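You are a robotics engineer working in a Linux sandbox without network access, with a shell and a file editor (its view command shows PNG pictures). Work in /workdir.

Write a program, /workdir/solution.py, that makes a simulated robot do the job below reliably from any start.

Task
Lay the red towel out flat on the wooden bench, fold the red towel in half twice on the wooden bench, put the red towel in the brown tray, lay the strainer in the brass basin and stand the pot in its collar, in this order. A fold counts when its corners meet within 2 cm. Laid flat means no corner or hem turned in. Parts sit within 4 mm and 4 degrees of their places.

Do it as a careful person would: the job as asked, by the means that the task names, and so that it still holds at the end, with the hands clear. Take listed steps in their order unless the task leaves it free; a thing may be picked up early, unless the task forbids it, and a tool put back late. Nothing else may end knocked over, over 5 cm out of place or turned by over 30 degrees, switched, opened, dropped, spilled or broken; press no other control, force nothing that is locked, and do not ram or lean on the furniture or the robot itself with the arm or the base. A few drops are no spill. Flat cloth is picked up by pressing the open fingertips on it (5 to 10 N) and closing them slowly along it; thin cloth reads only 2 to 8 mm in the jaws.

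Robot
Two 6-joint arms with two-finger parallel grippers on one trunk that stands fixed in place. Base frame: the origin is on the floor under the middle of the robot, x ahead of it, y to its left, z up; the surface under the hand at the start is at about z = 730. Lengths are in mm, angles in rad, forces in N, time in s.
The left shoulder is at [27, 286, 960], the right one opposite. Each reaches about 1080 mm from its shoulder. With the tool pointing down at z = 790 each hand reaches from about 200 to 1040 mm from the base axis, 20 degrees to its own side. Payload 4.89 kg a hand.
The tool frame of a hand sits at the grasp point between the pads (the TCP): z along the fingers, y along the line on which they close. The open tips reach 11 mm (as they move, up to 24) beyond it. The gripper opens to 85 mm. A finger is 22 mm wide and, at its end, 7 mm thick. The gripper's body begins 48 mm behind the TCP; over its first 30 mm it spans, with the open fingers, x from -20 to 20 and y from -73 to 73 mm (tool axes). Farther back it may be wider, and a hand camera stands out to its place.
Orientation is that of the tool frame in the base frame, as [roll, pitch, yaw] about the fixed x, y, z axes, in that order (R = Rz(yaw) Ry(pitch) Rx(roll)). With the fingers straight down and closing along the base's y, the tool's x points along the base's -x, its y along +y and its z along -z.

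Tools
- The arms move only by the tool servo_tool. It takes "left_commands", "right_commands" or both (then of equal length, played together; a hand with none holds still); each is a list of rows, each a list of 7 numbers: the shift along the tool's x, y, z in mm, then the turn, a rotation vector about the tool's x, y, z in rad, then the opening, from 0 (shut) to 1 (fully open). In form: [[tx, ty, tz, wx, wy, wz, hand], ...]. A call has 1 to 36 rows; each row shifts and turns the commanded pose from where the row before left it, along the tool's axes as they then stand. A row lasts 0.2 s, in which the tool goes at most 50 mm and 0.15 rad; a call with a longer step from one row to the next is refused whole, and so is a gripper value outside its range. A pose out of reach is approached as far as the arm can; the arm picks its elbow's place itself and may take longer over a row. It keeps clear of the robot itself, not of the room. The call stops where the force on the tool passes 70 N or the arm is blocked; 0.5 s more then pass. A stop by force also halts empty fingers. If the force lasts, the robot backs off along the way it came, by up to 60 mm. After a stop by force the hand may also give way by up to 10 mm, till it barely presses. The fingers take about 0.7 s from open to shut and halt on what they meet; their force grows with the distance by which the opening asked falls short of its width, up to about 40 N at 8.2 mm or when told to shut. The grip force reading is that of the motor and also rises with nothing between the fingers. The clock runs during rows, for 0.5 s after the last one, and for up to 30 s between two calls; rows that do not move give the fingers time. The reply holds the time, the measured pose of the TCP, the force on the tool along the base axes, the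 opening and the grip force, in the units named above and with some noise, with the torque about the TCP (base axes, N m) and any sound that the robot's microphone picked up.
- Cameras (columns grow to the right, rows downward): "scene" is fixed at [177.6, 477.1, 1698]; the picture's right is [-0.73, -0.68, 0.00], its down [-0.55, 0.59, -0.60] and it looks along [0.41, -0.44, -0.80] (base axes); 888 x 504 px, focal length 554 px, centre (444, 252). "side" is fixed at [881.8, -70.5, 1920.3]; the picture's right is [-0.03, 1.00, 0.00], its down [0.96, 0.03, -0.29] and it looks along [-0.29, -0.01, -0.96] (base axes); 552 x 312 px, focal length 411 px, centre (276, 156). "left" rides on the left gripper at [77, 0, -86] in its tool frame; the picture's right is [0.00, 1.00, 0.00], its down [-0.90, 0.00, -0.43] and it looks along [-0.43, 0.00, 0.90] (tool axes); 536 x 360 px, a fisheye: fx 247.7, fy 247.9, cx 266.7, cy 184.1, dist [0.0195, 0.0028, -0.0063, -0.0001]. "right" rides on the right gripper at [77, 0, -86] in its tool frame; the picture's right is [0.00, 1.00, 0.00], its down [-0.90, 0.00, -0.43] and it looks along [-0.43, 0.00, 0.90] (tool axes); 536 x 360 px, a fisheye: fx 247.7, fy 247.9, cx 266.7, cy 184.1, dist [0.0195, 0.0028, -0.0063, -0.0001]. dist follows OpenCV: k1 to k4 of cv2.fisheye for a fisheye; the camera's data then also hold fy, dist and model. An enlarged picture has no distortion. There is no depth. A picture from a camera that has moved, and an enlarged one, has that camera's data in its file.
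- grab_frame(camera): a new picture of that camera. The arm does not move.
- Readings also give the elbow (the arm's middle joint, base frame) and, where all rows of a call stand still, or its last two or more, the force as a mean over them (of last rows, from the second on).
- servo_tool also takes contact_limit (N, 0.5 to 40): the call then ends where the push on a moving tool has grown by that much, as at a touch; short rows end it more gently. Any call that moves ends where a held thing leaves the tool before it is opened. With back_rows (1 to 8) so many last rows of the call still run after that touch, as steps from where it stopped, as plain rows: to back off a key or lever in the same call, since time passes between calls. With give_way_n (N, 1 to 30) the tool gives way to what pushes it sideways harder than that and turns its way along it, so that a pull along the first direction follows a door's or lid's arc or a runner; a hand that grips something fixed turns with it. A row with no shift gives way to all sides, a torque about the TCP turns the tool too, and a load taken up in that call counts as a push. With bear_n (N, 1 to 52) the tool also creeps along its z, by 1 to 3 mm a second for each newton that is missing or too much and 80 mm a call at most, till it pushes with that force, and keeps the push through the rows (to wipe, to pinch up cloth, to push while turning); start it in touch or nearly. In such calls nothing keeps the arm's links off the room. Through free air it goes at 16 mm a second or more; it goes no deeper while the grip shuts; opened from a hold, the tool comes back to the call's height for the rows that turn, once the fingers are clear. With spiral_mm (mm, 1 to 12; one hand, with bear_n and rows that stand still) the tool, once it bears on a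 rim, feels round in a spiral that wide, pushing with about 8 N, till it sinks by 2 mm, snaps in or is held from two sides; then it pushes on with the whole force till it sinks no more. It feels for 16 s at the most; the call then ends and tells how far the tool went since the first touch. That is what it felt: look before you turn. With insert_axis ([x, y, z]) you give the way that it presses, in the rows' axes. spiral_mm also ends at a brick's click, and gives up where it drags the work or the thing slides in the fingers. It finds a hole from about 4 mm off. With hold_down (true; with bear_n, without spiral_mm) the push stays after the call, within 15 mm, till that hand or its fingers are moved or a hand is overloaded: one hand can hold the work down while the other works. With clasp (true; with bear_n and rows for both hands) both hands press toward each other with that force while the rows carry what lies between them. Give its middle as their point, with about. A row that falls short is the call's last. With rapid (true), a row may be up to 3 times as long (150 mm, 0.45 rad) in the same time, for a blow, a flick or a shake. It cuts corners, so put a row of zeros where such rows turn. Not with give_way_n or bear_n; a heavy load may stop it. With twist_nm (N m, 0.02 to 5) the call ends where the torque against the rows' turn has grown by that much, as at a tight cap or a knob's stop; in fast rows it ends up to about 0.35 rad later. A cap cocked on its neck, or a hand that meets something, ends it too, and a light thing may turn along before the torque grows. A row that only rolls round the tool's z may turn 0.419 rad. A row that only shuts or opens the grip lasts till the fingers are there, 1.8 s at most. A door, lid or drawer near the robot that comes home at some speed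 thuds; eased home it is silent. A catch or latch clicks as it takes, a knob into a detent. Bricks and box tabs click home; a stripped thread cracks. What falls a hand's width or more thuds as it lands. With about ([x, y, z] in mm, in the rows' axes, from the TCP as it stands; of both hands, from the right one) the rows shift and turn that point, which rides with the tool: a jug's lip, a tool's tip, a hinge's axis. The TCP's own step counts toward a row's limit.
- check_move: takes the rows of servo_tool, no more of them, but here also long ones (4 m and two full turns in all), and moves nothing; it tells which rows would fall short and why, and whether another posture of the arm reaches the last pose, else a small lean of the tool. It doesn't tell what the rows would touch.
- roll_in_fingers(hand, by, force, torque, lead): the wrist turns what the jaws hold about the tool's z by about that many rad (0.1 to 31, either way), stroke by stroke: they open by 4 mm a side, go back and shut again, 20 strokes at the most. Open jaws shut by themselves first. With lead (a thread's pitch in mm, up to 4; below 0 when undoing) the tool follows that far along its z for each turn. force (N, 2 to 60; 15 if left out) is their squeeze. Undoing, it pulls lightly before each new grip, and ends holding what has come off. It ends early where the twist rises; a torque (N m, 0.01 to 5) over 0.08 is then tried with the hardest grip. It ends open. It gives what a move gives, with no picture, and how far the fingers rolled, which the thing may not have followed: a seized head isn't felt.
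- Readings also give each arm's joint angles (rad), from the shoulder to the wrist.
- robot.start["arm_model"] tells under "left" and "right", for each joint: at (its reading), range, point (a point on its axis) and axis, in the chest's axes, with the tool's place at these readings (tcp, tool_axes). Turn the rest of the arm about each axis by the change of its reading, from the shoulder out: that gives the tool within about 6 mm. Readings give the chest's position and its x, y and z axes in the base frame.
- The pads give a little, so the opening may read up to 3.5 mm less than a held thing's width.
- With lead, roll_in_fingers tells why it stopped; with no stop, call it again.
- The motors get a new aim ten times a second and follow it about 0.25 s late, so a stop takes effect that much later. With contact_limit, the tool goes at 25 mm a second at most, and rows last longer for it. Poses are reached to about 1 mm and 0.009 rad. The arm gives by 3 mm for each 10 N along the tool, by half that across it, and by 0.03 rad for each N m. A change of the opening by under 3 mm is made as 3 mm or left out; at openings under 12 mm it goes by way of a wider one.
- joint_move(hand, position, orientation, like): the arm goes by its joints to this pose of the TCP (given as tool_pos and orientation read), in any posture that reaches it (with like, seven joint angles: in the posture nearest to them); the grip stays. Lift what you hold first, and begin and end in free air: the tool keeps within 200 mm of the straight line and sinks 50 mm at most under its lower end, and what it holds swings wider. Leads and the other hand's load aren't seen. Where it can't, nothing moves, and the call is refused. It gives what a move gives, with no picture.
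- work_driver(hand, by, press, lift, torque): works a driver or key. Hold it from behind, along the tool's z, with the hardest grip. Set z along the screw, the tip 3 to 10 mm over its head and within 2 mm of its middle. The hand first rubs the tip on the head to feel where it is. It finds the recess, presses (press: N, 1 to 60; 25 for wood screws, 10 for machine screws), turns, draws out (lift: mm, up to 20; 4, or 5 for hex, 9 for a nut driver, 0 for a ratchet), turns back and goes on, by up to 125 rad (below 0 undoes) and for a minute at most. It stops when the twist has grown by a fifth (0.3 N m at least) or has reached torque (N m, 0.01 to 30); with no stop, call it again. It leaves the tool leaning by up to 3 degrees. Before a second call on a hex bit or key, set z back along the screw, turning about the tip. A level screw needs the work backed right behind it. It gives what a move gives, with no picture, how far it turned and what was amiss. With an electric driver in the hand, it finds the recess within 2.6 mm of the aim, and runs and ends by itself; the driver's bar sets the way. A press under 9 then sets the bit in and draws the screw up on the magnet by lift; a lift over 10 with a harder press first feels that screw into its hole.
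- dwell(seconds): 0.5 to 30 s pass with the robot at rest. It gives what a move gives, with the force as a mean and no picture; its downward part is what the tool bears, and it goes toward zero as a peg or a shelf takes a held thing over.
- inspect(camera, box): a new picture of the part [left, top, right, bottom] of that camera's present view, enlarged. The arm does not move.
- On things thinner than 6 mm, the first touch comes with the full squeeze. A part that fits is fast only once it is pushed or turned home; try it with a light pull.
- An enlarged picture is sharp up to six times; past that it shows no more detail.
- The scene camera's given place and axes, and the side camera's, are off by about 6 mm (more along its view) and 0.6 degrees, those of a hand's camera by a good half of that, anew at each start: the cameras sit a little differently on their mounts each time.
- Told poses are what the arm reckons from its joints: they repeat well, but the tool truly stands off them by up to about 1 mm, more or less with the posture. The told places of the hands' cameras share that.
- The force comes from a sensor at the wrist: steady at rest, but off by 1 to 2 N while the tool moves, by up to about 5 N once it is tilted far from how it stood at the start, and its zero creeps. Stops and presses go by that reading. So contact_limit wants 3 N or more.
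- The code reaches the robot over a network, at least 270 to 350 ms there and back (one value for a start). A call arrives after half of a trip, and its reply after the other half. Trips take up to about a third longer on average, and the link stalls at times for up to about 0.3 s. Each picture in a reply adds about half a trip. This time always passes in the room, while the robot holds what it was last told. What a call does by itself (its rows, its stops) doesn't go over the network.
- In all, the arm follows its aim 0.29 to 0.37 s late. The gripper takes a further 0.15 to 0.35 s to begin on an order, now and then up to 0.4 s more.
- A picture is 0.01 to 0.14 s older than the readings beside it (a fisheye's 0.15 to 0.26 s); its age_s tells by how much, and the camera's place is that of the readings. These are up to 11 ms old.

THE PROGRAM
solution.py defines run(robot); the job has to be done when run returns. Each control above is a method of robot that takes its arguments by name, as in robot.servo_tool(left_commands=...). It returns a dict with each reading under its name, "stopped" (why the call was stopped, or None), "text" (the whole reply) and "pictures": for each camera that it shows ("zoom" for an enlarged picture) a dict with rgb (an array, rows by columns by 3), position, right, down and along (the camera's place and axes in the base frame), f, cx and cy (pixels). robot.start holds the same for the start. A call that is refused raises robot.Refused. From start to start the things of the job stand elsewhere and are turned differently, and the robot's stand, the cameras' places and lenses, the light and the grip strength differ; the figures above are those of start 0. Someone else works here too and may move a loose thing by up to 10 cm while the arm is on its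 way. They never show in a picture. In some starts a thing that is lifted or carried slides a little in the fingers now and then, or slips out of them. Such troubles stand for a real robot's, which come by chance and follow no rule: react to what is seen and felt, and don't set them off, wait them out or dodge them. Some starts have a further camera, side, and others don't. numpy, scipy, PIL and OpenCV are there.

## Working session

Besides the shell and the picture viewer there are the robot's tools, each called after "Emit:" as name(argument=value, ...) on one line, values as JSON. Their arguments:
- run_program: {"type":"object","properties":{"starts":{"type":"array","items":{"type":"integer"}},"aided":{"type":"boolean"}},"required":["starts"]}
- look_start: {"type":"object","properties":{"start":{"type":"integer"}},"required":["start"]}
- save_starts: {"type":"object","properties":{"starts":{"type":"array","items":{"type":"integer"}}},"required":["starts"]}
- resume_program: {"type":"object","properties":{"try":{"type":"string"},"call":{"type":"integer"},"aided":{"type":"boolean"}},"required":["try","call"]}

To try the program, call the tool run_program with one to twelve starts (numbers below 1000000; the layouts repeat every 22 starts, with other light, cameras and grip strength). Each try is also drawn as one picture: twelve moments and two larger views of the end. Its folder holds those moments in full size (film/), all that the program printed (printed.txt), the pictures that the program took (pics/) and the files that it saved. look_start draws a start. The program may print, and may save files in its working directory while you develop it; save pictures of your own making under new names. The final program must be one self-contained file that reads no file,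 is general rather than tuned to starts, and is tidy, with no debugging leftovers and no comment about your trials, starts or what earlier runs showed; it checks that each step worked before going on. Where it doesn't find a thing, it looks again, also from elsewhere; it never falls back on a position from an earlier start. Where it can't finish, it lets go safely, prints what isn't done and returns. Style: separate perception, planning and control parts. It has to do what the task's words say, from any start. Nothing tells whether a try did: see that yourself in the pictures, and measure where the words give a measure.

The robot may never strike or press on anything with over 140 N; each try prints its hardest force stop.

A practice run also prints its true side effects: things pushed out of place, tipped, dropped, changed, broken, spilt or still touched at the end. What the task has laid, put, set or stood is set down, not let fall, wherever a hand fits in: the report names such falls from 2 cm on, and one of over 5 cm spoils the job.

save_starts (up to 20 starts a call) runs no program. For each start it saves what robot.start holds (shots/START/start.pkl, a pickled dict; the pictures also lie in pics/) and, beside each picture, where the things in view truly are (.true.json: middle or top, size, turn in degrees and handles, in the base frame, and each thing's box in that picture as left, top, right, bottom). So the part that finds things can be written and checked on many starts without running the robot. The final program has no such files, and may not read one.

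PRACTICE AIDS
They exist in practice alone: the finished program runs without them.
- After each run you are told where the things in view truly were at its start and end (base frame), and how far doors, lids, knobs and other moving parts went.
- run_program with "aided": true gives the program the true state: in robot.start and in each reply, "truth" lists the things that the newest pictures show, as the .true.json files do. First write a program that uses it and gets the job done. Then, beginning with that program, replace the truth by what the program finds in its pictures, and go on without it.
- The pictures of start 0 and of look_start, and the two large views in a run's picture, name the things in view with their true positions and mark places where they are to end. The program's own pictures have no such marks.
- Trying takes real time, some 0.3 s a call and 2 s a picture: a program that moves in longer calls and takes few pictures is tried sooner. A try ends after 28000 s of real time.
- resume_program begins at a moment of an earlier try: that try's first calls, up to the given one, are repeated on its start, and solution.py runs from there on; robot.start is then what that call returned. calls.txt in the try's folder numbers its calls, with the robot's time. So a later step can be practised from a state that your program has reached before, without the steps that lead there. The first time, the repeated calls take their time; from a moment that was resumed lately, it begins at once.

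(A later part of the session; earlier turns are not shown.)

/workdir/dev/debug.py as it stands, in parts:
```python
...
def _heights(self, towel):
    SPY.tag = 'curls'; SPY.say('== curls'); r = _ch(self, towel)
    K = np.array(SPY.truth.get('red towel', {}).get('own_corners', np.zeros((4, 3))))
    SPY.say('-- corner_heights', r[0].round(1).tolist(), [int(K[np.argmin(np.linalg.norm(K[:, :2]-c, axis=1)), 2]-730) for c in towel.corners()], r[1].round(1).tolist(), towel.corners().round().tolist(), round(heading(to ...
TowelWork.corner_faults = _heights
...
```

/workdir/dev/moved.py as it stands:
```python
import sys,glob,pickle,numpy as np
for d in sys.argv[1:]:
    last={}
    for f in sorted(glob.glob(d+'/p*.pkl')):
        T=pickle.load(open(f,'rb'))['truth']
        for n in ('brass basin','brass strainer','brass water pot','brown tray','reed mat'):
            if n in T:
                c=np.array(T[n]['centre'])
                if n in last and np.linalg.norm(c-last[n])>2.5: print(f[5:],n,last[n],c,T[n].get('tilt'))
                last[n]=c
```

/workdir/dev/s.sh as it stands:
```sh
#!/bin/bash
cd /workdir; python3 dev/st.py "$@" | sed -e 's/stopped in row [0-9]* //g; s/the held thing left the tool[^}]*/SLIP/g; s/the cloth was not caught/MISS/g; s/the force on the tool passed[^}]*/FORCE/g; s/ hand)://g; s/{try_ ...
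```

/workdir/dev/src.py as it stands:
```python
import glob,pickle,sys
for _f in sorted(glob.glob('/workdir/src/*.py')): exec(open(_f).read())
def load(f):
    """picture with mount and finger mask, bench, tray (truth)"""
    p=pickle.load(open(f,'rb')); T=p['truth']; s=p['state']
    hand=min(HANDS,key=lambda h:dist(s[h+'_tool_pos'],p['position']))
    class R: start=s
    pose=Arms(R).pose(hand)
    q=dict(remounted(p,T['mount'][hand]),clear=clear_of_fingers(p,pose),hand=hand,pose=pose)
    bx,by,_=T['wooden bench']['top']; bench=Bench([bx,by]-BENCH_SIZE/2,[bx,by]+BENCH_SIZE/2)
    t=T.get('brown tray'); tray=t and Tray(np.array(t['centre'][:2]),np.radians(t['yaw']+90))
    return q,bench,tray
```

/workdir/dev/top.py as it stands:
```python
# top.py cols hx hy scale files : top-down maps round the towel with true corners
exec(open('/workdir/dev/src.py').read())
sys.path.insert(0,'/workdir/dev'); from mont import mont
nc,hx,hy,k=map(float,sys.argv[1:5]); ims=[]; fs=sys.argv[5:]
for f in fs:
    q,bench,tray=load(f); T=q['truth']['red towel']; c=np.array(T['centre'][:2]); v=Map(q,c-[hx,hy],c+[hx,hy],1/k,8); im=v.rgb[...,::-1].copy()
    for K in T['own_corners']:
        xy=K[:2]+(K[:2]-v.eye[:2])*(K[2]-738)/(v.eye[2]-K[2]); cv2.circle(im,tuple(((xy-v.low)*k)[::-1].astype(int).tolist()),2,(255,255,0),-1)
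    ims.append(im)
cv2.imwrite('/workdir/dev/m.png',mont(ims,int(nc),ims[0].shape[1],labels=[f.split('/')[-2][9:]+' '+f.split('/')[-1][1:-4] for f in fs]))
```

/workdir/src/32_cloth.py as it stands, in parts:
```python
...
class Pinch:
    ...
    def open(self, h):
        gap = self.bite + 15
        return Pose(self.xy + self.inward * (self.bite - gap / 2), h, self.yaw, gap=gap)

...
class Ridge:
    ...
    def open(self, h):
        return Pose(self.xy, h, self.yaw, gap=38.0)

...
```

Emit:
run_program(starts=[274,255,262,247,258,275,276,277,278,279,281,282], aided=true)

```text
start 274: the program ran to its end; ended at 690 s after 248 calls; force stops 0; side effects: none; picture: runs/127_start274/film.png
truly, at the start (base frame, mm): red towel middle [560.0, 224.0, 750.0], its own corners [[678.0, 197.0, 731.0], [531.0, 227.0, 731.0], [512.0, 123.0, 731.0], [642.0, 304.0, 731.0]], 23% lying open; wooden bench top [678.0, -170.0, 730.0], turned 90.0 degrees; towel tray top [404.0, -455.0, 735.0], turned -88.0 degrees; brass basin middle [641.0, -263.0, 754.0], turned -62.0 degrees; brass strainer middle [698.0, -571.0, 744.0], turned 106.0 degrees; brass water pot middle [798.0, -407.0, 783.0], turned 74.0 degrees; brown tray middle [404.0, -455.0, 741.0], turned -88.0 degrees; reed mat middle [678.0, -435.0, 732.0], turned -90.0 degrees
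truly, at the end (base frame, mm): red towel middle [399.0, -459.0, 739.0], its own corners [[327.0, -361.0, 751.0], [324.0, -367.0, 736.0], [324.0, -367.0, 742.0], [328.0, -360.0, 749.0]], 26% lying open; wooden bench top [678.0, -170.0, 730.0], turned 90.0 degrees; towel tray top [404.0, -455.0, 735.0], turned -88.0 degrees; brass basin middle [641.0, -263.0, 754.0], turned -62.0 degrees; brass strainer middle [640.0, -262.0, 776.0], turned 106.0 degrees; brass water pot middle [639.0, -258.0, 817.0], turned 146.0 degrees; reed mat middle [678.0, -435.0, 732.0], turned -90.0 degrees; brown tray middle [404.0, -455.0, 741.0], turned -88.0 degrees

start 255: the program ran to its end; ended at 958 s after 290 calls; force stops 0; side effects: none; picture: runs/127_start255/film.png
truly, at the start (base frame, mm): red towel middle [591.0, 122.0, 752.0], its own corners [[687.0, 56.0, 731.0], [561.0, 131.0, 731.0], [531.0, 48.0, 731.0], [661.0, 192.0, 731.0]], 20% lying open; wooden bench top [678.0, -320.0, 730.0], turned 90.0 degrees; towel tray top [399.0, -509.0, 735.0], turned -89.0 degrees; brass basin middle [655.0, -453.0, 755.0], turned -140.0 degrees; brass strainer middle [634.0, -756.0, 744.0], turned 177.0 degrees; brass water pot middle [774.0, -618.0, 783.0], turned 0.0 degrees; brown tray middle [399.0, -509.0, 741.0], turned -89.0 degrees
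truly, at the end (base frame, mm): red towel middle [394.0, -503.0, 739.0], its own corners [[321.0, -408.0, 750.0], [321.0, -406.0, 736.0], [322.0, -405.0, 738.0], [322.0, -408.0, 748.0]], 26% lying open; wooden bench top [678.0, -320.0, 730.0], turned 90.0 degrees; towel tray top [399.0, -509.0, 735.0], turned -89.0 degrees; brass basin middle [655.0, -453.0, 755.0], turned -140.0 degrees; brass strainer middle [655.0, -452.0, 776.0], turned 177.0 degrees; brass water pot middle [654.0, -452.0, 818.0], turned 0.0 degrees; brown tray middle [399.0, -509.0, 741.0], turned -89.0 degrees; reed mat middle [678.0, -585.0, 732.0], turned -90.0 degrees

start 262: the program ran to its end; ended at 774 s after 235 calls; force stops 0; side effects: none; picture: runs/127_start262/film.png
truly, at the start (base frame, mm): red towel middle [521.0, 123.0, 751.0], its own corners [[622.0, 66.0, 731.0], [481.0, 127.0, 731.0], [477.0, 63.0, 731.0], [583.0, 198.0, 731.0]], 21% lying open; wooden bench top [628.0, -320.0, 730.0], turned 90.0 degrees; towel tray top [371.0, -543.0, 735.0], turned -87.0 degrees; brass basin middle [591.0, -486.0, 755.0], turned -89.0 degrees; brass strainer middle [617.0, -677.0, 744.0], turned 72.0 degrees; brass water pot middle [779.0, -635.0, 782.0], turned 47.0 degrees; brown tray middle [371.0, -543.0, 741.0], turned -87.0 degrees; reed mat middle [641.0, -568.0, 732.0], turned -89.0 degrees
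truly, at the end (base frame, mm): red towel middle [523.0, 118.0, 746.0], its own corners [[440.0, 39.0, 735.0], [497.0, 124.0, 731.0], [495.0, 66.0, 732.0], [469.0, 68.0, 731.0]], 22% lying open; wooden bench top [628.0, -320.0, 730.0], turned 90.0 degrees; towel tray top [371.0, -543.0, 735.0], turned -87.0 degrees; brass basin middle [591.0, -486.0, 755.0], turned -89.0 degrees; brass strainer middle [617.0, -677.0, 744.0], turned 72.0 degrees; brass water pot middle [779.0, -635.0, 782.0], turned 47.0 degrees; reed mat middle [641.0, -568.0, 732.0], turned -89.0 degrees; brown tray middle [371.0, -543.0, 741.0], turned -87.0 degrees
EXC RuntimeError('time')

start 247: the program ran to its end; ended at 771 s after 225 calls; force stops 0; side effects: none; picture: runs/127_start247/film.png
truly, at the start (base frame, mm): red towel middle [515.0, 289.0, 749.0], its own corners [[575.0, 185.0, 731.0], [491.0, 306.0, 733.0], [421.0, 238.0, 731.0], [623.0, 323.0, 731.0]], 22% lying open; wooden bench top [628.0, -170.0, 730.0], turned 90.0 degrees; towel tray top [355.0, -435.0, 735.0], turned -87.0 degrees; brass basin middle [586.0, -349.0, 755.0], turned -90.0 degrees; brass strainer middle [646.0, -577.0, 744.0], turned 117.0 degrees; brass water pot middle [743.0, -405.0, 783.0], turned 146.0 degrees; reed mat middle [634.0, -433.0, 732.0], turned -90.0 degrees; brown tray middle [355.0, -435.0, 741.0], turned -87.0 degrees
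truly, at the end (base frame, mm): red towel middle [580.0, 66.0, 733.0], its own corners [[717.0, 235.0, 733.0], [719.0, -110.0, 745.0], [441.0, -142.0, 737.0], [473.0, 248.0, 743.0]], 90% lying open; wooden bench top [628.0, -170.0, 730.0], turned 90.0 degrees; towel tray top [355.0, -435.0, 735.0], turned -87.0 degrees; brass basin middle [726.0, -390.0, 755.0], turned -131.0 degrees; brass strainer middle [646.0, -577.0, 744.0], turned 117.0 degrees; brass water pot middle [872.0, -453.0, 768.0], turned -46.0 degrees; reed mat middle [634.0, -433.0, 732.0], turned -90.0 degrees
EXC RuntimeError('time')

start 258: the program ran to its end; ended at 753 s after 237 calls; force stops 0; side effects: none; picture: runs/127_start258/film.png
truly, at the start (base frame, mm): red towel middle [547.0, 225.0, 752.0], its own corners [[645.0, 166.0, 731.0], [518.0, 240.0, 732.0], [498.0, 157.0, 731.0], [614.0, 306.0, 731.0]], 21% lying open; wooden bench top [678.0, -170.0, 730.0], turned 90.0 degrees; towel tray top [419.0, -445.0, 735.0], turned -88.0 degrees; brass basin middle [645.0, -373.0, 755.0], turned 0.0 degrees; brass strainer middle [640.0, -529.0, 744.0], turned -92.0 degrees; brass water pot middle [828.0, -474.0, 782.0], turned 23.0 degrees; brown tray middle [419.0, -445.0, 741.0], turned -88.0 degrees; reed mat middle [694.0, -443.0, 732.0], turned -92.0 degrees
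truly, at the end (base frame, mm): red towel middle [635.0, 88.0, 736.0], its own corners [[697.0, -133.0, 758.0], [715.0, 219.0, 758.0], [450.0, 256.0, 738.0], [662.0, 113.0, 757.0]], 48% lying open; wooden bench top [678.0, -170.0, 730.0], turned 90.0 degrees; towel tray top [419.0, -445.0, 735.0], turned -88.0 degrees; brass basin middle [645.0, -373.0, 755.0], turned 0.0 degrees; brass strainer middle [640.0, -529.0, 744.0], turned -92.0 degrees; brass water pot middle [828.0, -474.0, 782.0], turned 23.0 degrees; reed mat middle [694.0, -443.0, 732.0], turned -92.0 degrees; brown tray middle [419.0, -445.0, 741.0], turned -88.0 degrees
EXC RuntimeError('time')

start 275: the program ran to its end; ended at 636 s after 379 calls; force stops 0; side effects: gamchha on the floor; picture: runs/127_start275/film.png
truly, at the start (base frame, mm): red towel middle [530.0, 144.0, 754.0], its own corners [[632.0, 108.0, 731.0], [500.0, 148.0, 732.0], [485.0, 63.0, 731.0], [608.0, 206.0, 731.0]], 19% lying open; wooden bench top [678.0, -320.0, 730.0], turned 90.0 degrees; towel tray top [418.0, -618.0, 735.0], turned -90.0 degrees; brass basin middle [637.0, -505.0, 755.0], turned -93.0 degrees; brass strainer middle [643.0, -744.0, 744.0], turned 63.0 degrees; brass water pot middle [758.0, -595.0, 783.0], turned -93.0 degrees; reed mat middle [681.0, -591.0, 732.0], turned -93.0 degrees; brown tray middle [418.0, -618.0, 741.0], turned -90.0 degrees
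truly, at the end (base frame, mm): red towel middle [610.0, 327.0, 21.0], its own corners [[589.0, 439.0, 1.0], [685.0, 290.0, 3.0], [529.0, 381.0, 2.0], [664.0, 295.0, 3.0]], 20% lying open; wooden bench top [678.0, -320.0, 730.0], turned 90.0 degrees; towel tray top [418.0, -618.0, 735.0], turned -90.0 degrees; brass basin middle [637.0, -505.0, 755.0], turned -93.0 degrees; brass strainer middle [643.0, -744.0, 744.0], turned 63.0 degrees; brass water pot middle [758.0, -595.0, 783.0], turned -93.0 degrees; brown tray middle [418.0, -618.0, 741.0], turned -90.0 degrees; reed mat middle [681.0, -591.0, 732.0], turned -93.0 degrees
Stopped: the towel would not go as it should. Not done: folding the towel and putting it in the tray; laying the strainer in the basin; standing the pot in its collar.

start 276: the program ran to its end; ended at 786 s after 241 calls; force stops 0; side effects: none; picture: runs/127_start276/film.png
truly, at the start (base frame, mm): red towel middle [595.0, 97.0, 753.0], its own corners [[707.0, 60.0, 731.0], [573.0, 106.0, 731.0], [571.0, 34.0, 734.0], [670.0, 168.0, 731.0]], 23% lying open; wooden bench top [728.0, -320.0, 730.0], turned 90.0 degrees; towel tray top [456.0, -517.0, 735.0], turned -93.0 degrees; brass basin middle [679.0, -539.0, 755.0], turned -89.0 degrees; brass strainer middle [680.0, -711.0, 744.0], turned -89.0 degrees; brass water pot middle [834.0, -720.0, 783.0], turned 57.0 degrees; dish cloth middle [79.0, -1179.0, 911.0], its own corners [[233.0, -1018.0, 911.0], [-70.0, -1026.0, 911.0], [-68.0, -1330.0, 911.0], [235.0, -1322.0, 911.0]], 100% lying open
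truly, at the end (base frame, mm): red towel middle [641.0, 56.0, 733.0], its own corners [[577.0, 257.0, 731.0], [583.0, -146.0, 731.0], [552.0, -138.0, 731.0], [615.0, 270.0, 737.0]], 51% lying open; wooden bench top [728.0, -320.0, 730.0], turned 90.0 degrees; towel tray top [456.0, -517.0, 735.0], turned -93.0 degrees; brass basin middle [679.0, -539.0, 755.0], turned -89.0 degrees; brass strainer middle [680.0, -711.0, 744.0], turned -89.0 degrees; brass water pot middle [834.0, -720.0, 783.0], turned 57.0 degrees; brown tray middle [456.0, -517.0, 741.0], turned -93.0 degrees; reed mat middle [728.0, -622.0, 732.0], turned -89.0 degrees
EXC RuntimeError('time')

start 277: the program ran to its end; ended at 767 s after 234 calls; force stops 0; side effects: none; picture: runs/127_start277/film.png
truly, at the start (base frame, mm): red towel middle [591.0, 122.0, 752.0], its own corners [[687.0, 56.0, 731.0], [561.0, 131.0, 731.0], [531.0, 48.0, 731.0], [661.0, 192.0, 731.0]], 20% lying open; wooden bench top [678.0, -320.0, 730.0], turned 90.0 degrees; towel tray top [399.0, -509.0, 735.0], turned -89.0 degrees; brass basin middle [655.0, -453.0, 755.0], turned -140.0 degrees; brass strainer middle [634.0, -756.0, 744.0], turned 177.0 degrees; brass water pot middle [774.0, -618.0, 783.0], turned 0.0 degrees; brown tray middle [399.0, -509.0, 741.0], turned -89.0 degrees; reed mat middle [678.0, -585.0, 732.0], turned -90.0 degrees
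truly, at the end (base frame, mm): red towel middle [587.0, 56.0, 737.0], its own corners [[630.0, -164.0, 731.0], [477.0, 122.0, 742.0], [456.0, 215.0, 731.0], [662.0, -46.0, 734.0]], 39% lying open; wooden bench top [678.0, -320.0, 730.0], turned 90.0 degrees; towel tray top [399.0, -509.0, 735.0], turned -89.0 degrees; brass basin middle [655.0, -453.0, 755.0], turned -140.0 degrees; brass strainer middle [634.0, -756.0, 744.0], turned 177.0 degrees; brass water pot middle [774.0, -618.0, 783.0], turned 0.0 degrees; reed mat middle [678.0, -585.0, 732.0], turned -90.0 degrees; brown tray middle [399.0, -509.0, 741.0], turned -89.0 degrees
EXC RuntimeError('time')

start 278: the program ran to its end; ended at 797 s after 218 calls; force stops 0; side effects: none; picture: runs/127_start278/film.png
truly, at the start (base frame, mm): red towel middle [494.0, 95.0, 750.0], its own corners [[559.0, -6.0, 731.0], [466.0, 112.0, 731.0], [401.0, 51.0, 731.0], [600.0, 108.0, 731.0]], 23% lying open; wooden bench top [628.0, -320.0, 730.0], turned 90.0 degrees; towel tray top [362.0, -573.0, 735.0], turned -93.0 degrees; brass basin middle [592.0, -478.0, 755.0], turned -89.0 degrees; brass strainer middle [586.0, -686.0, 744.0], turned 93.0 degrees; brass water pot middle [744.0, -608.0, 783.0], turned 32.0 degrees; brown tray middle [362.0, -573.0, 741.0], turned -93.0 degrees; reed mat middle [642.0, -561.0, 732.0], turned -89.0 degrees
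truly, at the end (base frame, mm): red towel middle [304.0, -134.0, 736.0], its own corners [[225.0, -49.0, 733.0], [214.0, -70.0, 755.0], [225.0, -35.0, 734.0], [226.0, -55.0, 737.0]], 27% lying open; wooden bench top [628.0, -320.0, 730.0], turned 90.0 degrees; towel tray top [362.0, -573.0, 735.0], turned -93.0 degrees; brass basin middle [592.0, -478.0, 755.0], turned -89.0 degrees; brass strainer middle [586.0, -686.0, 744.0], turned 93.0 degrees; brass water pot middle [744.0, -608.0, 783.0], turned 32.0 degrees; brown tray middle [362.0, -573.0, 741.0], turned -93.0 degrees; reed mat middle [642.0, -561.0, 732.0], turned -89.0 degrees
EXC RuntimeError('time')

start 279: the program ran to its end; ended at 777 s after 227 calls; force stops 0; side effects: none; picture: runs/127_start279/film.png
truly, at the start (base frame, mm): red towel middle [558.0, 185.0, 751.0], its own corners [[650.0, 109.0, 731.0], [524.0, 192.0, 731.0], [489.0, 122.0, 731.0], [639.0, 245.0, 731.0]], 21% lying open; wooden bench top [678.0, -270.0, 730.0], turned 90.0 degrees; towel tray top [400.0, -504.0, 735.0], turned -87.0 degrees; brass basin middle [630.0, -437.0, 755.0], turned -90.0 degrees; brass strainer middle [658.0, -650.0, 744.0], turned -84.0 degrees; brass water pot middle [814.0, -541.0, 782.0], turned -27.0 degrees; brown tray middle [400.0, -504.0, 741.0], turned -87.0 degrees; reed mat middle [678.0, -521.0, 732.0], turned -90.0 degrees
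truly, at the end (base frame, mm): red towel middle [573.0, 44.0, 731.0], its own corners [[722.0, -154.0, 734.0], [698.0, 227.0, 746.0], [431.0, 247.0, 735.0], [430.0, -163.0, 731.0]], 98% lying open; wooden bench top [678.0, -270.0, 730.0], turned 90.0 degrees; towel tray top [400.0, -504.0, 735.0], turned -87.0 degrees; brass basin middle [630.0, -437.0, 755.0], turned -90.0 degrees; brass strainer middle [658.0, -650.0, 744.0], turned -84.0 degrees; brass water pot middle [814.0, -541.0, 782.0], turned -27.0 degrees; reed mat middle [678.0, -521.0, 732.0], turned -90.0 degrees
EXC RuntimeError('time')

start 281: the program ran to its end; ended at 610 s after 204 calls; force stops 0; side effects: none; picture: runs/127_start281/film.png
truly, at the start (base frame, mm): red towel middle [575.0, 161.0, 752.0], its own corners [[683.0, 119.0, 731.0], [543.0, 159.0, 731.0], [535.0, 87.0, 732.0], [632.0, 246.0, 731.0]], 21% lying open; wooden bench top [728.0, -270.0, 730.0], turned 90.0 degrees; towel tray top [452.0, -532.0, 735.0], turned -88.0 degrees; brass basin middle [700.0, -402.0, 755.0], turned -178.0 degrees; brass strainer middle [707.0, -705.0, 744.0], turned 91.0 degrees; brass water pot middle [872.0, -618.0, 781.0], turned 106.0 degrees; brown tray middle [452.0, -532.0, 741.0], turned -88.0 degrees
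truly, at the end (base frame, mm): red towel middle [444.0, -523.0, 739.0], its own corners [[366.0, -430.0, 739.0], [362.0, -433.0, 745.0], [362.0, -433.0, 747.0], [366.0, -431.0, 738.0]], 26% lying open; wooden bench top [728.0, -270.0, 730.0], turned 90.0 degrees; towel tray top [452.0, -532.0, 735.0], turned -88.0 degrees; brass basin middle [700.0, -402.0, 755.0], turned -178.0 degrees; brass strainer middle [701.0, -402.0, 776.0], turned 99.0 degrees; brass water pot middle [703.0, -400.0, 818.0], turned 103.0 degrees; brown tray middle [452.0, -532.0, 741.0], turned -88.0 degrees; reed mat middle [732.0, -535.0, 732.0], turned -89.0 degrees

start 282: the program ran to its end; ended at 568 s after 192 calls; force stops 0; side effects: none; picture: runs/127_start282/film.png
truly, at the start (base frame, mm): red towel middle [496.0, 198.0, 754.0], its own corners [[599.0, 140.0, 731.0], [468.0, 207.0, 732.0], [451.0, 131.0, 732.0], [572.0, 269.0, 731.0]], 22% lying open; wooden bench top [628.0, -270.0, 730.0], turned 90.0 degrees; towel tray top [374.0, -524.0, 735.0], turned -92.0 degrees; brass basin middle [606.0, -479.0, 755.0], turned -90.0 degrees; brass strainer middle [604.0, -651.0, 744.0], turned -90.0 degrees; brass water pot middle [742.0, -665.0, 783.0], turned -44.0 degrees; brown tray middle [374.0, -524.0, 741.0], turned -92.0 degrees; reed mat middle [654.0, -563.0, 732.0], turned -90.0 degrees
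truly, at the end (base frame, mm): red towel middle [372.0, -524.0, 738.0], its own corners [[306.0, -420.0, 740.0], [309.0, -422.0, 751.0], [303.0, -429.0, 750.0], [305.0, -420.0, 736.0]], 26% lying open; wooden bench top [628.0, -270.0, 730.0], turned 90.0 degrees; towel tray top [374.0, -524.0, 735.0], turned -92.0 degrees; brass basin middle [606.0, -479.0, 755.0], turned -90.0 degrees; brass strainer middle [606.0, -480.0, 776.0], turned -90.0 degrees; brass water pot middle [605.0, -479.0, 818.0], turned -44.0 degrees; brown tray middle [374.0, -524.0, 741.0], turned -92.0 degrees; reed mat middle [654.0, -563.0, 732.0], turned -90.0 degrees
```

```bash
cd /workdir; W=900 dev/s.sh runs/127_*
```

```text
127_start247 ttSSSSkSkkSkcSkcSkc
  t=578 flat z [1,1,1,1] h [1,0,3,0] in [3,1,8,1] f1 R [1,2,3] L [0,5,1] True,[155,420],0.524,0.007  {fold_again a pose was out of reach} RtSSS end t=771
127_start255 tSSkcSkc
  t=273 flat z [1,1,1,1] h [0,-1,0,0] in [3,2,2,1] f1 R [-1,3,2] L [1,2,1] True,[155,423],0.525,0.003 
   f2 x[2,5,0,1] y[-17,-7,0,2] z[11,8,2,3] P19 D21 False,[157,212],0.269,0.064 tSSkkSkcSkc
  t=673 flat z [1,6,1,1] h [-1,5,1,0] in [4,-4,3,4] f1 R [0,5,3] L [2,2,0] True,[152,425],0.527,0.004 
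   f2 x[-2,-1,0,2] y[-10,-3,0,2] z[15,21,2,3] P13 D19 True,[156,212],0.268,0.038 k
   f2 x[-4,-3,0,1] y[-6,0,0,3] z[8,16,1,2] P10 D15 True,[155,212],0.27,0.016  STOW
   f2 x[1,0,0,1] y[-2,-2,0,1] z[18,20,6,8] P3 D14 True,[158,217],0.281,0.005  B B end t=958
127_start258 ttSSkcSkcSkcSkcSkc
  t=524 flat z [1,8,7,1] h [2,7,7,0] in [2,1,-4,4] f1 R [1,-4,1] L [2,-4,3] True,[154,425],0.536,0.002 
   f2 x[12,-1,0,1] y[-12,-20,0,-5] z[5,26,1,4] P20 D32 True,[155,212],0.264,0.027 k
   f2 x[6,52,0,2] y[-17,10,0,-5] z[6,8,1,4] P53 D53 False,[179,202],0.249,0.32 tttSS end t=753
127_start262 ttS {spread (right SLIP} RttSSkc
  t=306 flat z [1,12,7,6] h [1,6,5,4] in [2,-1,-6,-1] f1 R [-5,-4,11] L [2,-5,8] True,[154,421],0.52,0.013 
   f2 x[0,2,0,2] y[-14,-15,0,-5] z[7,28,1,7] P15 D31 False,[154,210],0.259,0.069 t {trail a pose was out of reach} Rt {trail a pose was out of reach} Rt {trail a pose was out of reach} RttSSSSkc
  t=661 flat z [1,10,11,8] h [4,7,7,7] in [3,-1,-2,1] f1 R [0,-1,8] L [2,-7,12] True,[152,418],0.519,0.004 
   f2 x[-12,-24,0,2] y[-23,-26,0,-2] z[9,25,1,3] P35 D43 False,[170,212],0.265,0.153 t {trail a pose was out of reach} Rt {trail a pose was out of reach} Rt end t=774
127_start274 ttSSkcSkc
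  t=287 flat z [1,5,10,8] h [-1,2,7,5] in [3,0,0,-1] f1 R [1,0,3] L [2,-2,12] True,[151,422],0.524,0.005 
   f2 x[-2,0,0,2] y[-14,-4,0,-1] z[14,14,1,11] P14 D19 True,[154,212],0.264,0.024 k
   f2 x[0,2,0,0] y[3,8,0,0] z[11,12,1,7] P8 D14 True,[154,212],0.268,0.013  STOW
   f2 x[4,3,0,0] y[7,6,0,0] z[19,21,6,12] P8 D16 True,[158,218],0.282,0.003  B B {set_into (right SLIP}    BU {try_to_stack the pot had fallen over}  B {set_into (right SLIP}    B end t=690
127_start275 ttS {spread (right SLIP} RRRRRRRRRRRRRRRRRRRRRRRRRRRRRRRRRRRRRR end t=636
127_start276 tttSSSkSkkcSkRtSSkkcSkc
  t=628 flat z [1,11,1,1] h [0,7,0,0] in [4,3,4,4] f1 R [2,4,5] L [3,-2,2] True,[153,415],0.512,0.006 
   f2 x[2,1,0,3] y[-22,1,0,-2] z[17,23,1,3] P23 D27 False,[151,209],0.254,0.061 ttS end t=786
127_start277 ttSSkkcSkc
  t=307 flat z [1,5,1,1] h [1,3,1,0] in [3,1,1,3] f1 R [1,2,3] L [3,2,0] True,[151,420],0.519,0.003 
   f2 x[17,1,0,3] y[-21,-8,0,2] z[6,26,5,5] P27 D29 False,[161,208],0.26,0.176 ttSSSkkc
  t=595 flat z [1,1,1,1] h [1,-2,-1,-1] in [3,2,3,2] f1 R [0,3,3] L [2,2,0] True,[151,419],0.517,0.003 
   f2 x[-29,-38,0,1] y[-20,-26,0,-1] z[1,5,8,9] P46 D46 False,[180,217],0.269,0.208 tttt end t=767
127_start278 ttSSSkSkSSSkcS {spread (left SLIP} RtSSSkkc
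  t=726 flat z [1,14,1,7] h [1,6,1,3] in [2,3,-2,3] f1 R [-2,-3,7] L [2,-8,5] True,[152,424],0.528,0.003 
   f2 x[0,-11,0,1] y[14,-21,0,-6] z[4,25,3,7] P37 D42 False,[171,215],0.27,0.023  end t=796
127_start279 tSSSkcSkc
  t=294 flat z [1,6,8,7] h [0,4,6,4] in [5,2,0,1] f1 R [0,3,3] L [1,3,4] True,[153,421],0.525,0.003 
   f2 x[7,-6,0,0] y[4,-2,0,2] z[21,20,8,10] P14 D15 False,[153,214],0.262,0.071 ttSSSttSSkS {spread (right SLIP} RkS end t=777
127_start281 ttSSSkcSkkc
  t=340 flat z [1,1,7,1] h [0,0,7,0] in [3,2,0,1] f1 R [0,2,1] L [1,2,2] True,[152,417],0.511,0.003 
   f2 x[-4,-1,0,2] y[-6,-4,0,1] z[13,14,3,5] P9 D12 True,[152,208],0.259,0.005 k
   f2 x[-5,-4,0,1] y[-5,-2,0,2] z[11,12,3,4] P9 D12 True,[153,208],0.259,0.0  STOW
   f2 x[-4,-4,0,0] y[-2,-2,0,1] z[15,17,8,9] P5 D10 True,[157,210],0.267,0.003  B B end t=609
127_start282 ttSkSkcSkc
  t=300 flat z [1,6,10,1] h [-1,4,7,-2] in [3,-2,-2,0] f1 R [2,2,3] L [2,-1,4] True,[150,413],0.503,0.002 
   f2 x[4,2,0,2] y[-8,-9,0,-1] z[16,19,1,5] P9 D20 True,[153,212],0.267,0.003 k
   f2 x[2,0,0,1] y[-7,-7,0,-1] z[14,17,1,5] P7 D17 True,[153,211],0.266,0.009  STOW
   f2 x[4,-2,0,1] y[-2,-9,0,0] z[21,20,6,10] P9 D17 True,[155,210],0.262,0.0  B B end t=568
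```

```bash
cd /workdir; cat > dev/fl.py <<'E'
import glob,sys,re
for d in sys.argv[1:]:
    L=open(d+'/log.txt').read().split('\n')
    for i,l in enumerate(L):
        if l.startswith('pic') and ' land ' in l:
            n=int(l.split()[1]); f=glob.glob(d+'/p%03d_fold_again*'%(n+1))
            if f: print(f[0])
E
python3 dev/top.py 5 110 130 1.4 $(python3 dev/fl.py runs/127_*); grep -h -A4 " land " runs/127_*/log.txt | grep "^pic" | cut -c1-120; grep -B6 -A14 "fold_again a pose" runs/127_start247/log.txt | cut -c1-330; grep -B8 -A12 "SLIP\|!! spread" runs/127_start275/log.txt | cut -c1-400 | head -30;  grep -B4 "!! trail" runs/127_start262/log.txt | cut -c1-330 | head -30
```

```text
pic 34 land [[294, 22, 733], [297, 4, 757], [299, 12, 764], [293, 20, 732]] 0.26 764.0
pic 35 fold_again [[294, 22, 733], [295, 3, 741], [298, 13, 738], [293, 20, 732]] 0.26 755.0
pic 64 land [[294, 15, 763], [294, 17, 733], [295, 19, 733], [294, 10, 754]] 0.26 764.0
pic 65 fold_again [[293, 15, 751], [294, 18, 732], [296, 20, 733], [292, 8, 745]] 0.26 755.0
pic 65 land [[309, 88, 731], [307, 67, 749], [347, 86, 735], [310, 84, 734]] 0.26 760.0
pic 66 fold_again [[309, 89, 731], [308, 69, 756], [321, 77, 735], [310, 84, 734]] 0.26 761.0
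pic 28 land [[251, -17, 731], [250, -33, 749], [288, -15, 739], [252, -22, 739]] 0.25 761.0
pic 29 fold_again [[251, -17, 731], [253, -32, 758], [251, -31, 737], [253, -22, 737]] 0.25 758.0
pic 51 land [[259, -18, 731], [257, -32, 763], [274, -25, 738], [259, -25, 736]] 0.25 763.0
pic 52 fold_again [[253, -20, 731], [229, -46, 755], [241, -43, 739], [255, -22, 733]] 0.26 764.0
pic 35 land [[291, 53, 766], [291, 72, 731], [293, 70, 743], [290, 51, 761]] 0.25 766.0
pic 36 fold_again [[291, 68, 744], [291, 72, 731], [293, 71, 741], [289, 58, 744]] 0.25 757.0
pic 56 land [[360, 6, 733], [359, -10, 757], [368, 2, 772], [357, 8, 731]] 0.25 772.0
pic 57 fold_again [[360, 6, 733], [359, -14, 747], [358, 9, 753], [357, 8, 731]] 0.25 758.0
pic 36 land [[294, 14, 751], [290, 19, 735], [293, 21, 735], [333, 20, 733]] 0.26 761.0
pic 37 fold_again [[291, 11, 756], [290, 19, 735], [293, 21, 735], [307, -2, 736]] 0.26 761.0
pic 56 land [[301, 16, 755], [293, 16, 739], [295, 18, 740], [326, 20, 735]] 0.25 766.0
pic 57 fold_again [[255, -8, 735], [293, 18, 738], [294, 17, 739], [264, -2, 731]] 0.26 766.0
pic 47 land [[263, -44, 733], [280, -79, 770], [283, -34, 740], [264, -53, 740]] 0.25 770.0
pic 48 fold_again [[225, -49, 733], [214, -70, 755], [225, -35, 734], [226, -55, 737]] 0.27 761.0
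pic 35 land [[286, 10, 769], [288, 17, 738], [288, 19, 740], [291, 17, 756]] 0.25 771.0
pic 36 fold_again [[282, 15, 750], [288, 17, 738], [288, 19, 740], [295, 21, 751]] 0.26 771.0
pic 37 land [[343, -5, 734], [339, -15, 756], [342, -11, 759], [342, -7, 733]] 0.26 759.0
pic 38 fold_again [[343, -5, 735], [337, -12, 743], [340, -10, 744], [341, -6, 733]] 0.26 746.0
pic 36 land [[274, 6, 736], [277, -5, 760], [276, -4, 766], [272, 7, 731]] 0.26 766.0
pic 37 fold_again [[274, 6, 735], [276, -1, 746], [274, -2, 749], [272, 7, 731]] 0.26 749.0
  [1443] t=618.1 l [375.2, -125.0, 405.3] F[0.3, 0.2, 0.2] g85.2 r [501.9, -575.6, 289.4] F[-0.9, 0.8, -0.4] g85.2 
pic 51 find_tray [[247, 95, 741], [222, -311, 753], [221, -313, 750], [247, 90, 740]] 0.5 761.0
-- is_folded (1, np.True_, array([155., 420.]), np.float64(0.524), np.float64(0.007))
== fold_again
  [1449] t=625.5 l [519.9, 538.0, 261.5] F[0.1, -0.7, 0.3] g85.2 r [274.4, -378.7, 130.6] F[0.0, -1.2, 0.5] g36.4 right hand out of reach, approached as far as the arm can: row 25 (row 25: the arm would meet the robot's body; short by 4.0 mm and 0.017 rad)
   joints [-0.538, -0.014, 0.0, 1.981, 1.967, 1.569, -0.539] [-1.117, -0.201, 0.0, 2.621, 1.524, 1.248, -1.323]
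!! fold_again a pose was out of reach
== recover
  dwell 85.2 36.4
  [1453] t=631.5 l [376.0, -126.6, 402.8] F[0.6, 0.5, 0.0] g85.2 r [500.7, -577.2, 289.3] F[-0.2, 0.2, 0.2] g85.2 
pic 52 recover [[247, 95, 741], [222, -311, 753], [221, -313, 750], [247, 90, 740]] 0.5 761.0
-- read_sheet (np.float64(0.52), None)
== trail
  [1456] t=635.3 l [251.0, 86.8, 131.1] F[0.5, 0.3, 0.5] g48.8 r [499.4, -576.2, 291.2] F[-0.4, 0.5, 0.3] g85.2 
  [1459] t=637.5 l [253.0, 87.9, 23.0] F[0.0, -0.2, 6.2] g49.2 
  [1473] t=641.5 l [267.1, 69.3, 31.2] F[0.2, 0.0, -0.2] g2.4 
  [1498] t=649.7 l [542.4, 218.1, 148.3] F[1.2, 1.7, 1.9] g2.4 
  [1504] t=651.8 l [506.0, 325.2, 31.7] F[1.3, 2.2, 1.9] g2.4 
  [1508] t=653.8 l [493.8, 361.6, 94.9] F[1.2, 1.3, 0.5] g24.0 
  [1510] t=657.0 l [645.7, 66.8, 405.0] F[0.1, 0.3, 0.3] g85.2 r [500.3, -576.4, 291.2] F[-0.9, 0.4, 0.8] g85.2 
pic 53 trail [[507, 333, 731], [607, -22, 748], [613, -149, 731], [617, 106, 748]] 0.42 770.0
== spread
  [209] t=103.0 l [512.2, 222.1, 129.2] F[-0.1, 0.3, -0.4] g56.4 r [719.5, -187.6, 131.7] F[-0.5, -0.5, 0.1] g48.4 
  [213] t=105.3 l [512.2, 221.3, 21.4] F[-1.1, -0.4, 5.1] g56.8 r [720.6, -187.9, 22.9] F[0.5, -0.3, 3.1] g48.4 
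  [227] t=108.7 l [522.7, 196.0, 30.8] F[0.1, -0.1, -0.5] g2.3 r [703.1, -172.5, 30.4] F[-0.5, -0.5, 0.1] g1.6 
  [234] t=110.2 l [522.6, 196.2, 114.2] F[-0.2, -0.7, -1.3] g2.3 r [703.1, -172.2, 114.4] F[-0.4, -0.2, -0.2] g1.6 
  [260] t=115.4 l [519.5, 246.1, 357.1] F[0.0, -2.9, 0.3] g2.3 r [519.6, -166.5, 356.3] F[-0.3, -0.2, 0.1] g1.2 
  [281] t=120.2 l [518.9, 319.2, 357.0] F[0.4, -5.5, 0.6] g2.3 r [519.6, -238.9, 356.6] F[-0.4, 3.2, 0.3] g1.2 
  [298] t=123.9 l [242.9, 308.0, 305.5] F[2.6, 0.4, 1.7] g2.3 r [237.4, -229.2, 309.7] F[0.0, -0.3, 1.0] g0.0 stopped in row 15 (right hand): the held thing left the tool; the commanded pose is now the measured one
!! spread stopped in row 15 (right hand): the held thing left the tool; the commanded pose is now the measured one
== recover
  dwell 2.3 0.0
  dwell 2.3 0.0
  [328] t=132.0 l [595.1, 307.6, 50.4] F[1.9, 1.2, 1.4] g2.3 r [590.3, -230.1, 54.2] F[0.0, -0.3, 0.2] g0.0 
  [336] t=134.1 l [638.0, 335.8, 104.8] F[1.8, 0.6, 1.9] g24.4 r [618.6, -262.6, 113.5] F[-0.2, 0.1, 0.3] g24.1 
  [341] t=138.2 l [647.6, 40.0, 404.4] F[0.1, 0.4, -0.5] g85.2 r [552.8, -723.5, 291.4] F[-0.1, 0.4, -0.2] g85.2 
pic 12 recover [[589, 439, 1], [685, 290, 3], [529, 381, 2], [664, 295, 3]] 0.2 71.0
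  [345] t=140.7 l [638.8, 95.6, 305.8] F[0.6, -0.2, -0.3] g85.2 
pic 13 recover [[589, 439, 1], [685, 290, 3], [529, 381, 2], [664, 295, 3]] 0.2 71.0
  [349] t=143.5 l [638.2, -163.8, 305.4] F[0.7, -0.2, -0.4] g85.2 
pic 14 recover [[589, 439, 1], [685, 290, 3], [529, 381, 2], [664, 295, 3]] 0.2 71.0
  [353] t=146.7 l [855.9, 28.4, 304.6] F[-0.7, -0.8, -0.8] g85.2 
-- read_sheet (np.float64(0.26), None)
== trail
  [929] t=385.5 l [252.7, -211.9, 138.4] F[0.4, -0.9, -0.2] g49.2 r [500.1, -736.5, 290.8] F[0.1, 0.0, -0.5] g84.7 left hand out of reach, approached as far as the arm can: row 8 (row 8: the arm would meet the other arm; short by 9.0 mm and 0.035 rad)
   joints [1.07, 0.541, 0.0, 1.604, 2.14, 1.571, 0.103] [-0.871, 0.122, 0.0, 1.758, 1.88, 1.574, -0.871]
!! trail a pose was out of reach
--
-- read_sheet (np.float64(0.26), None)
== trail
  [937] t=394.0 l [253.8, -212.2, 139.1] F[0.6, -1.0, -0.1] g49.2 r [499.2, -736.0, 291.0] F[-0.2, 0.0, -0.3] g84.7 left hand out of reach, approached as far as the arm can: row 8 (row 8: the arm would meet the other arm; short by 10.0 mm and 0.035 rad)
   joints [1.068, 0.541, 0.0, 1.602, 2.142, 1.571, 0.124] [-0.876, 0.12, 0.0, 1.758, 1.874, 1.567, -0.874]
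!! trail a pose was out of reach
--
-- read_sheet (np.float64(0.26), None)
== trail
  [945] t=402.2 l [253.2, -211.3, 139.2] F[0.4, -0.5, -0.3] g48.8 r [500.2, -735.3, 291.3] F[0.1, 0.1, -0.4] g84.7 left hand out of reach, approached as far as the arm can: row 8 (row 8: the arm would meet the other arm; short by 10.0 mm and 0.035 rad)
   joints [1.07, 0.539, 0.0, 1.606, 2.143, 1.573, 0.117] [-0.873, 0.117, 0.0, 1.765, 1.888, 1.569, -0.871]
!! trail a pose was out of reach
--
-- read_sheet (np.float64(0.26), None)
== trail
  [1695] t=738.8 l [254.2, -212.1, 136.0] F[0.0, 0.2, 0.3] g48.8 r [499.2, -736.5, 290.6] F[0.1, 0.2, 0.1] g84.7 left hand out of reach, approached as far as the arm can: row 8 (row 8: the arm would meet the other arm; short by 5.0 mm and 0.017 rad)
   joints [1.066, 0.545, 0.0, 1.607, 2.149, 1.564, 0.178] [-0.874, 0.119, 0.0, 1.763, 1.887, 1.569, -0.869]
!! trail a pose was out of reach
--
-- read_sheet (np.float64(0.26), None)
== trail
  [1701] t=747.0 l [254.6, -212.2, 134.2] F[0.7, -0.3, 0.1] g48.8 r [499.8, -735.6, 290.7] F[0.1, 0.1, -0.1] g84.7 left hand out of reach, approached as far as the arm can: row 8 (row 8: the arm would meet the other arm; short by 4.0 mm and 0.017 rad)
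   joints [1.068, 0.548, 0.0, 1.609, 2.155, 1.573, 0.19] [-0.871, 0.122, 0.0, 1.758, 1.876, 1.574, -0.874]
!! trail a pose was out of reach
```

View /workdir/dev/m.png

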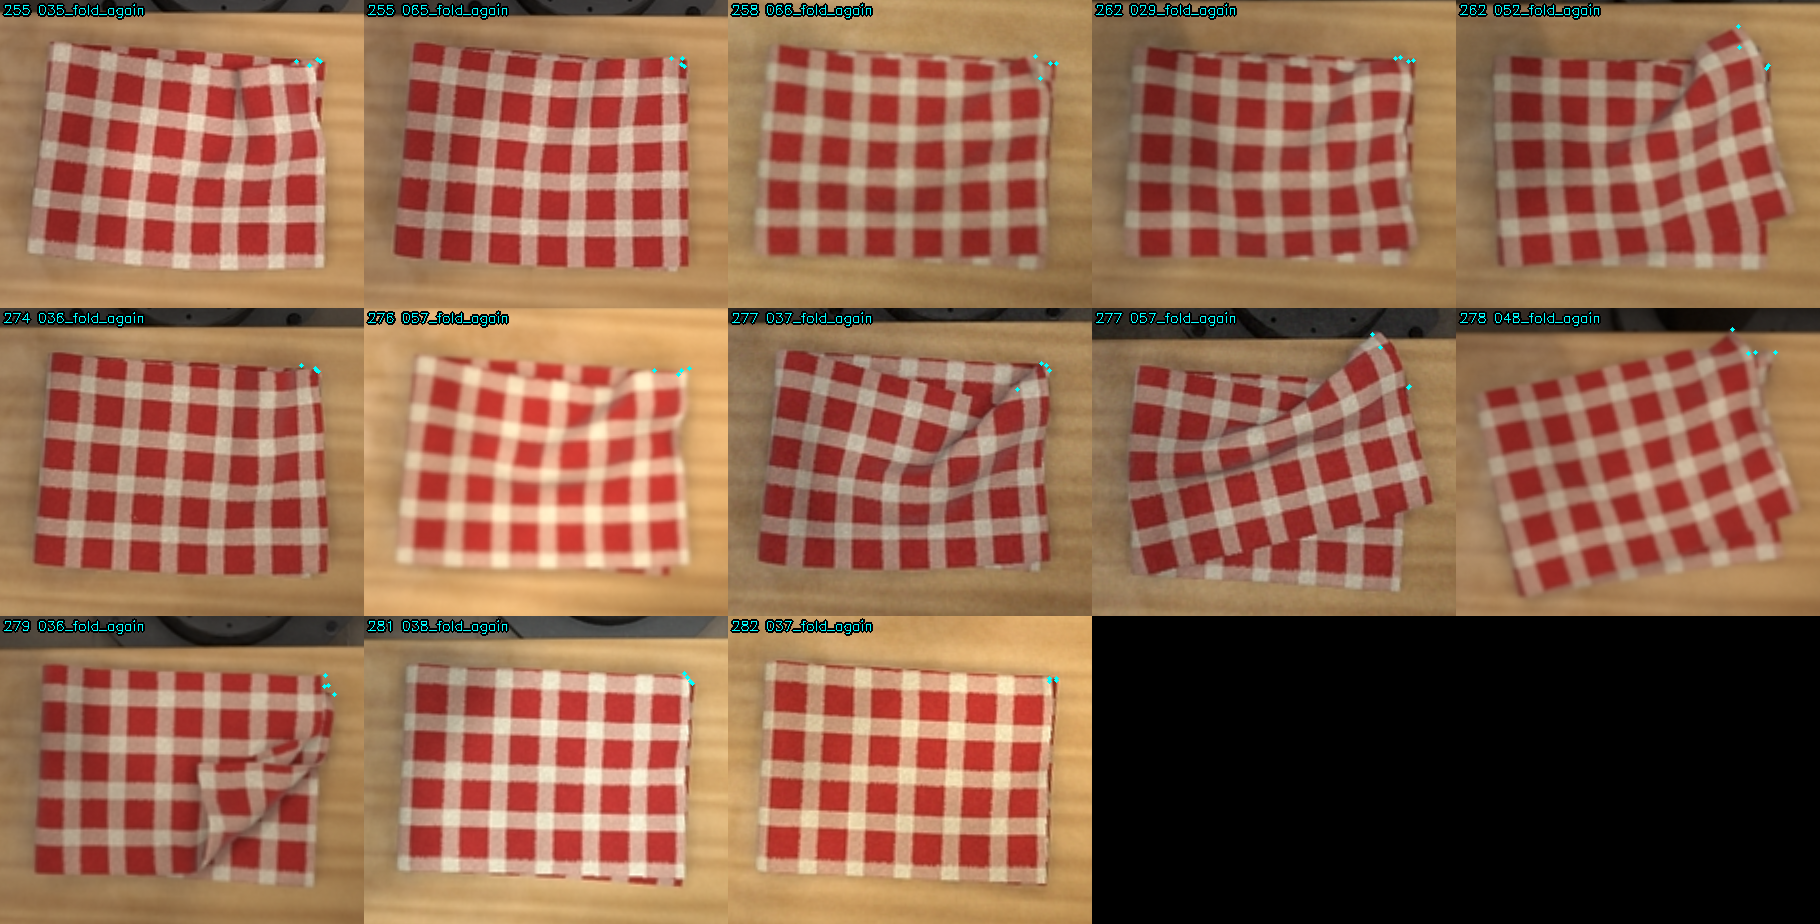

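```bash
cd /workdir; python3 dev/moved.py runs/127_start247 | cut -c1-200; grep -A48 "^pic 53 " runs/127_start247/log.txt | cut -c1-190; grep -h "corner_heights" runs/127_*/log.txt runs/122_*/log.txt | sed 's/\[\[.*//; s/-- corner_heights //' | paste - - | column -t -s$'\t'
```

```text
127_start247/p054_spread.pkl brass basin [ 586. -349.  755.] [ 726. -390.  755.] 0
127_start247/p054_spread.pkl brass water pot [ 743. -405.  783.] [ 872. -453.  768.] 105
pic 53 trail [[507, 333, 731], [607, -22, 748], [613, -149, 731], [617, 106, 748]] 0.42 770.0
-- read_sheet (np.float64(0.43), None)
== spread
  [1516] t=662.5 l [508.9, 316.7, 128.4] F[0.4, -0.3, -0.3] g57.1 r [610.0, -140.3, 131.0] F[-0.9, 0.5, 0.6] g48.8 
  [1521] t=665.6 l [509.6, 318.4, 20.7] F[-0.2, 0.7, 4.1] g57.1 r [606.8, -138.9, 21.5] F[-0.1, -0.6, 2.5] g48.8 
  [1532] t=669.6 l [520.7, 292.4, 31.3] F[0.2, -0.4, -0.2] g1.9 r [596.0, -117.4, 29.5] F[-0.2, -0.3, 0.6] g1.6 
  [1536] t=671.0 l [520.0, 291.7, 113.5] F[0.5, 0.0, -0.3] g1.9 r [595.9, -117.4, 114.2] F[-0.7, 0.6, 0.2] g1.6 
  [1549] t=674.8 l [520.2, 276.2, 356.7] F[1.6, 2.0, 1.7] g1.9 r [520.9, -143.9, 356.7] F[0.0, 0.1, 0.0] g1.6 
  [1562] t=679.0 l [519.7, 330.3, 356.6] F[1.8, -0.6, 1.4] g1.9 r [521.1, -197.1, 356.3] F[0.0, 2.4, 1.2] g1.6 stopped in row 17 (right hand): the force on the tool changed by as much as was
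  [1587] t=687.2 l [356.7, 327.0, 47.2] F[1.0, 0.6, 2.0] g1.9 r [357.5, -192.8, 45.7] F[-0.6, 1.4, 0.4] g1.6 
  [1604] t=692.0 l [702.9, 320.1, 30.3] F[0.6, 0.5, 0.9] g1.9 r [704.4, -187.0, 30.8] F[-0.8, 1.5, 0.3] g1.6 
  [1610] t=694.0 l [723.8, 353.7, 93.7] F[1.3, 1.7, 1.0] g24.0 r [725.2, -220.2, 93.5] F[-0.1, 0.3, 0.2] g23.6 
  [1614] t=699.5 l [646.3, 67.4, 406.5] F[0.0, 0.0, 0.1] g82.8 r [500.5, -575.9, 291.2] F[0.1, 0.1, 0.2] g82.8 
pic 54 spread [[700, 334, 744], [517, 10, 731], [727, -153, 731], [509, 155, 743]] 0.57 755.0
-- read_sheet (np.float64(0.58), None)
== spread
  [1619] t=704.6 l [701.0, 323.7, 128.7] F[0.4, -0.7, 0.3] g56.9 r [526.1, 7.5, 130.3] F[0.3, 0.1, 0.2] g48.8 
  [1622] t=706.8 l [701.4, 324.0, 20.9] F[0.8, -0.2, 2.4] g56.9 r [527.2, 7.1, 21.9] F[-0.5, -0.5, 1.2] g48.8 
  [1632] t=710.2 l [689.4, 297.3, 30.6] F[0.4, -0.4, -0.6] g2.4 r [550.6, 8.6, 30.0] F[0.0, 0.0, 0.1] g2.4 
  [1636] t=711.5 l [688.5, 298.0, 113.4] F[0.7, -0.4, 0.1] g2.4 r [550.5, 8.5, 114.2] F[-0.6, 0.8, -0.1] g2.4 
  [1650] t=716.5 l [519.5, 229.6, 356.5] F[1.3, 1.9, 1.6] g1.9 r [519.6, -89.1, 362.0] F[-0.2, 0.3, 0.3] g2.4 
  [1658] t=719.3 l [519.4, 257.3, 356.5] F[1.6, 1.9, 1.7] g1.9 r [519.7, -117.1, 361.3] F[-0.2, 0.1, -0.4] g2.4 stopped in row 10 (left hand): the force on the tool changed by as much as was
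  [1686] t=727.5 l [504.7, 251.0, 45.2] F[0.9, 2.4, 1.9] g1.9 r [507.3, -112.7, 49.4] F[-1.2, -0.4, -0.1] g2.4 
  [1700] t=731.4 l [709.5, 245.5, 31.0] F[0.0, 1.7, 4.1] g1.9 r [713.4, -109.5, 29.6] F[-0.7, 0.5, 0.6] g2.4 
  [1705] t=734.3 l [730.8, 278.5, 93.3] F[1.5, 1.8, 1.2] g24.0 r [746.7, -130.1, 94.3] F[-0.5, -0.6, 0.2] g24.4 
  [1710] t=740.0 l [647.7, 65.9, 405.3] F[0.2, 0.1, 0.1] g85.2 r [498.5, -575.9, 290.4] F[-0.9, -0.1, 0.0] g85.2 
pic 55 spread [[724, 252, 733], [711, -106, 745], [433, -142, 738], [485, 242, 743]] 0.86 747.0
-- read_sheet (np.float64(0.88), [(53, 138, 'T'), (32, 85, 'T'), (32, 97, 'T'), (32, 177, 'T'), (31, 96, 'T'), (30, -177, 'T'), (30, 150, 'T'), (26, 105, 'T'), (11, -60, ''), (8, 13, 'T')])
== spread
  [1717] t=746.1 l [713.9, 245.0, 131.2] F[0.1, 0.3, 0.6] g49.2 r [708.1, -105.0, 129.8] F[-0.2, 0.1, 0.9] g48.8 
  [1722] t=749.2 l [714.3, 243.9, 24.1] F[0.4, 0.5, 6.5] g49.2 r [709.4, -104.5, 21.9] F[-0.4, -0.2, 0.9] g48.8 
  [1736] t=754.2 l [696.0, 228.3, 31.3] F[0.4, 0.1, 0.3] g2.4 r [693.9, -87.8, 29.5] F[-0.3, 0.0, 0.2] g2.9 
  [1739] t=755.6 l [696.5, 228.7, 114.3] F[-0.2, 0.5, 0.7] g2.4 r [693.5, -87.8, 114.0] F[-0.5, 0.2, 0.2] g2.9 
  [1768] t=763.9 l [252.8, 244.9, 59.8] F[0.8, 2.1, 1.6] g2.4 r [252.4, -110.6, 61.8] F[-0.4, -0.9, 0.4] g2.9 
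  [1788] t=769.3 l [715.1, 240.7, 30.5] F[0.0, 1.6, 4.1] g2.4 r [716.1, -106.5, 30.7] F[-0.6, -0.4, 0.2] g2.9 
  [1794] t=771.3 l [742.3, 269.0, 91.8] F[0.9, 1.7, 0.9] g24.4 r [742.8, -135.7, 93.8] F[-0.4, -0.1, -0.4] g24.0 
Traceback (most recent call last):
  File "solution.py", line 1886, in run
    try: _run(SPY)
         ~~~~^^^^^
  File "solution.py", line 1830, in run
    step()
    ~~~~^^
  File "solution.py", line 1825, in <lambda>
    ('folding the towel and putting it in the tray', lambda: TowelWork(arms, eyes, scene).do()),
                                                             ~~~~~~~~~~~~~~~~~~~~~~~~~~~~~~~^^
  File "solution.py", line 1633, in do
    if self.step():
```

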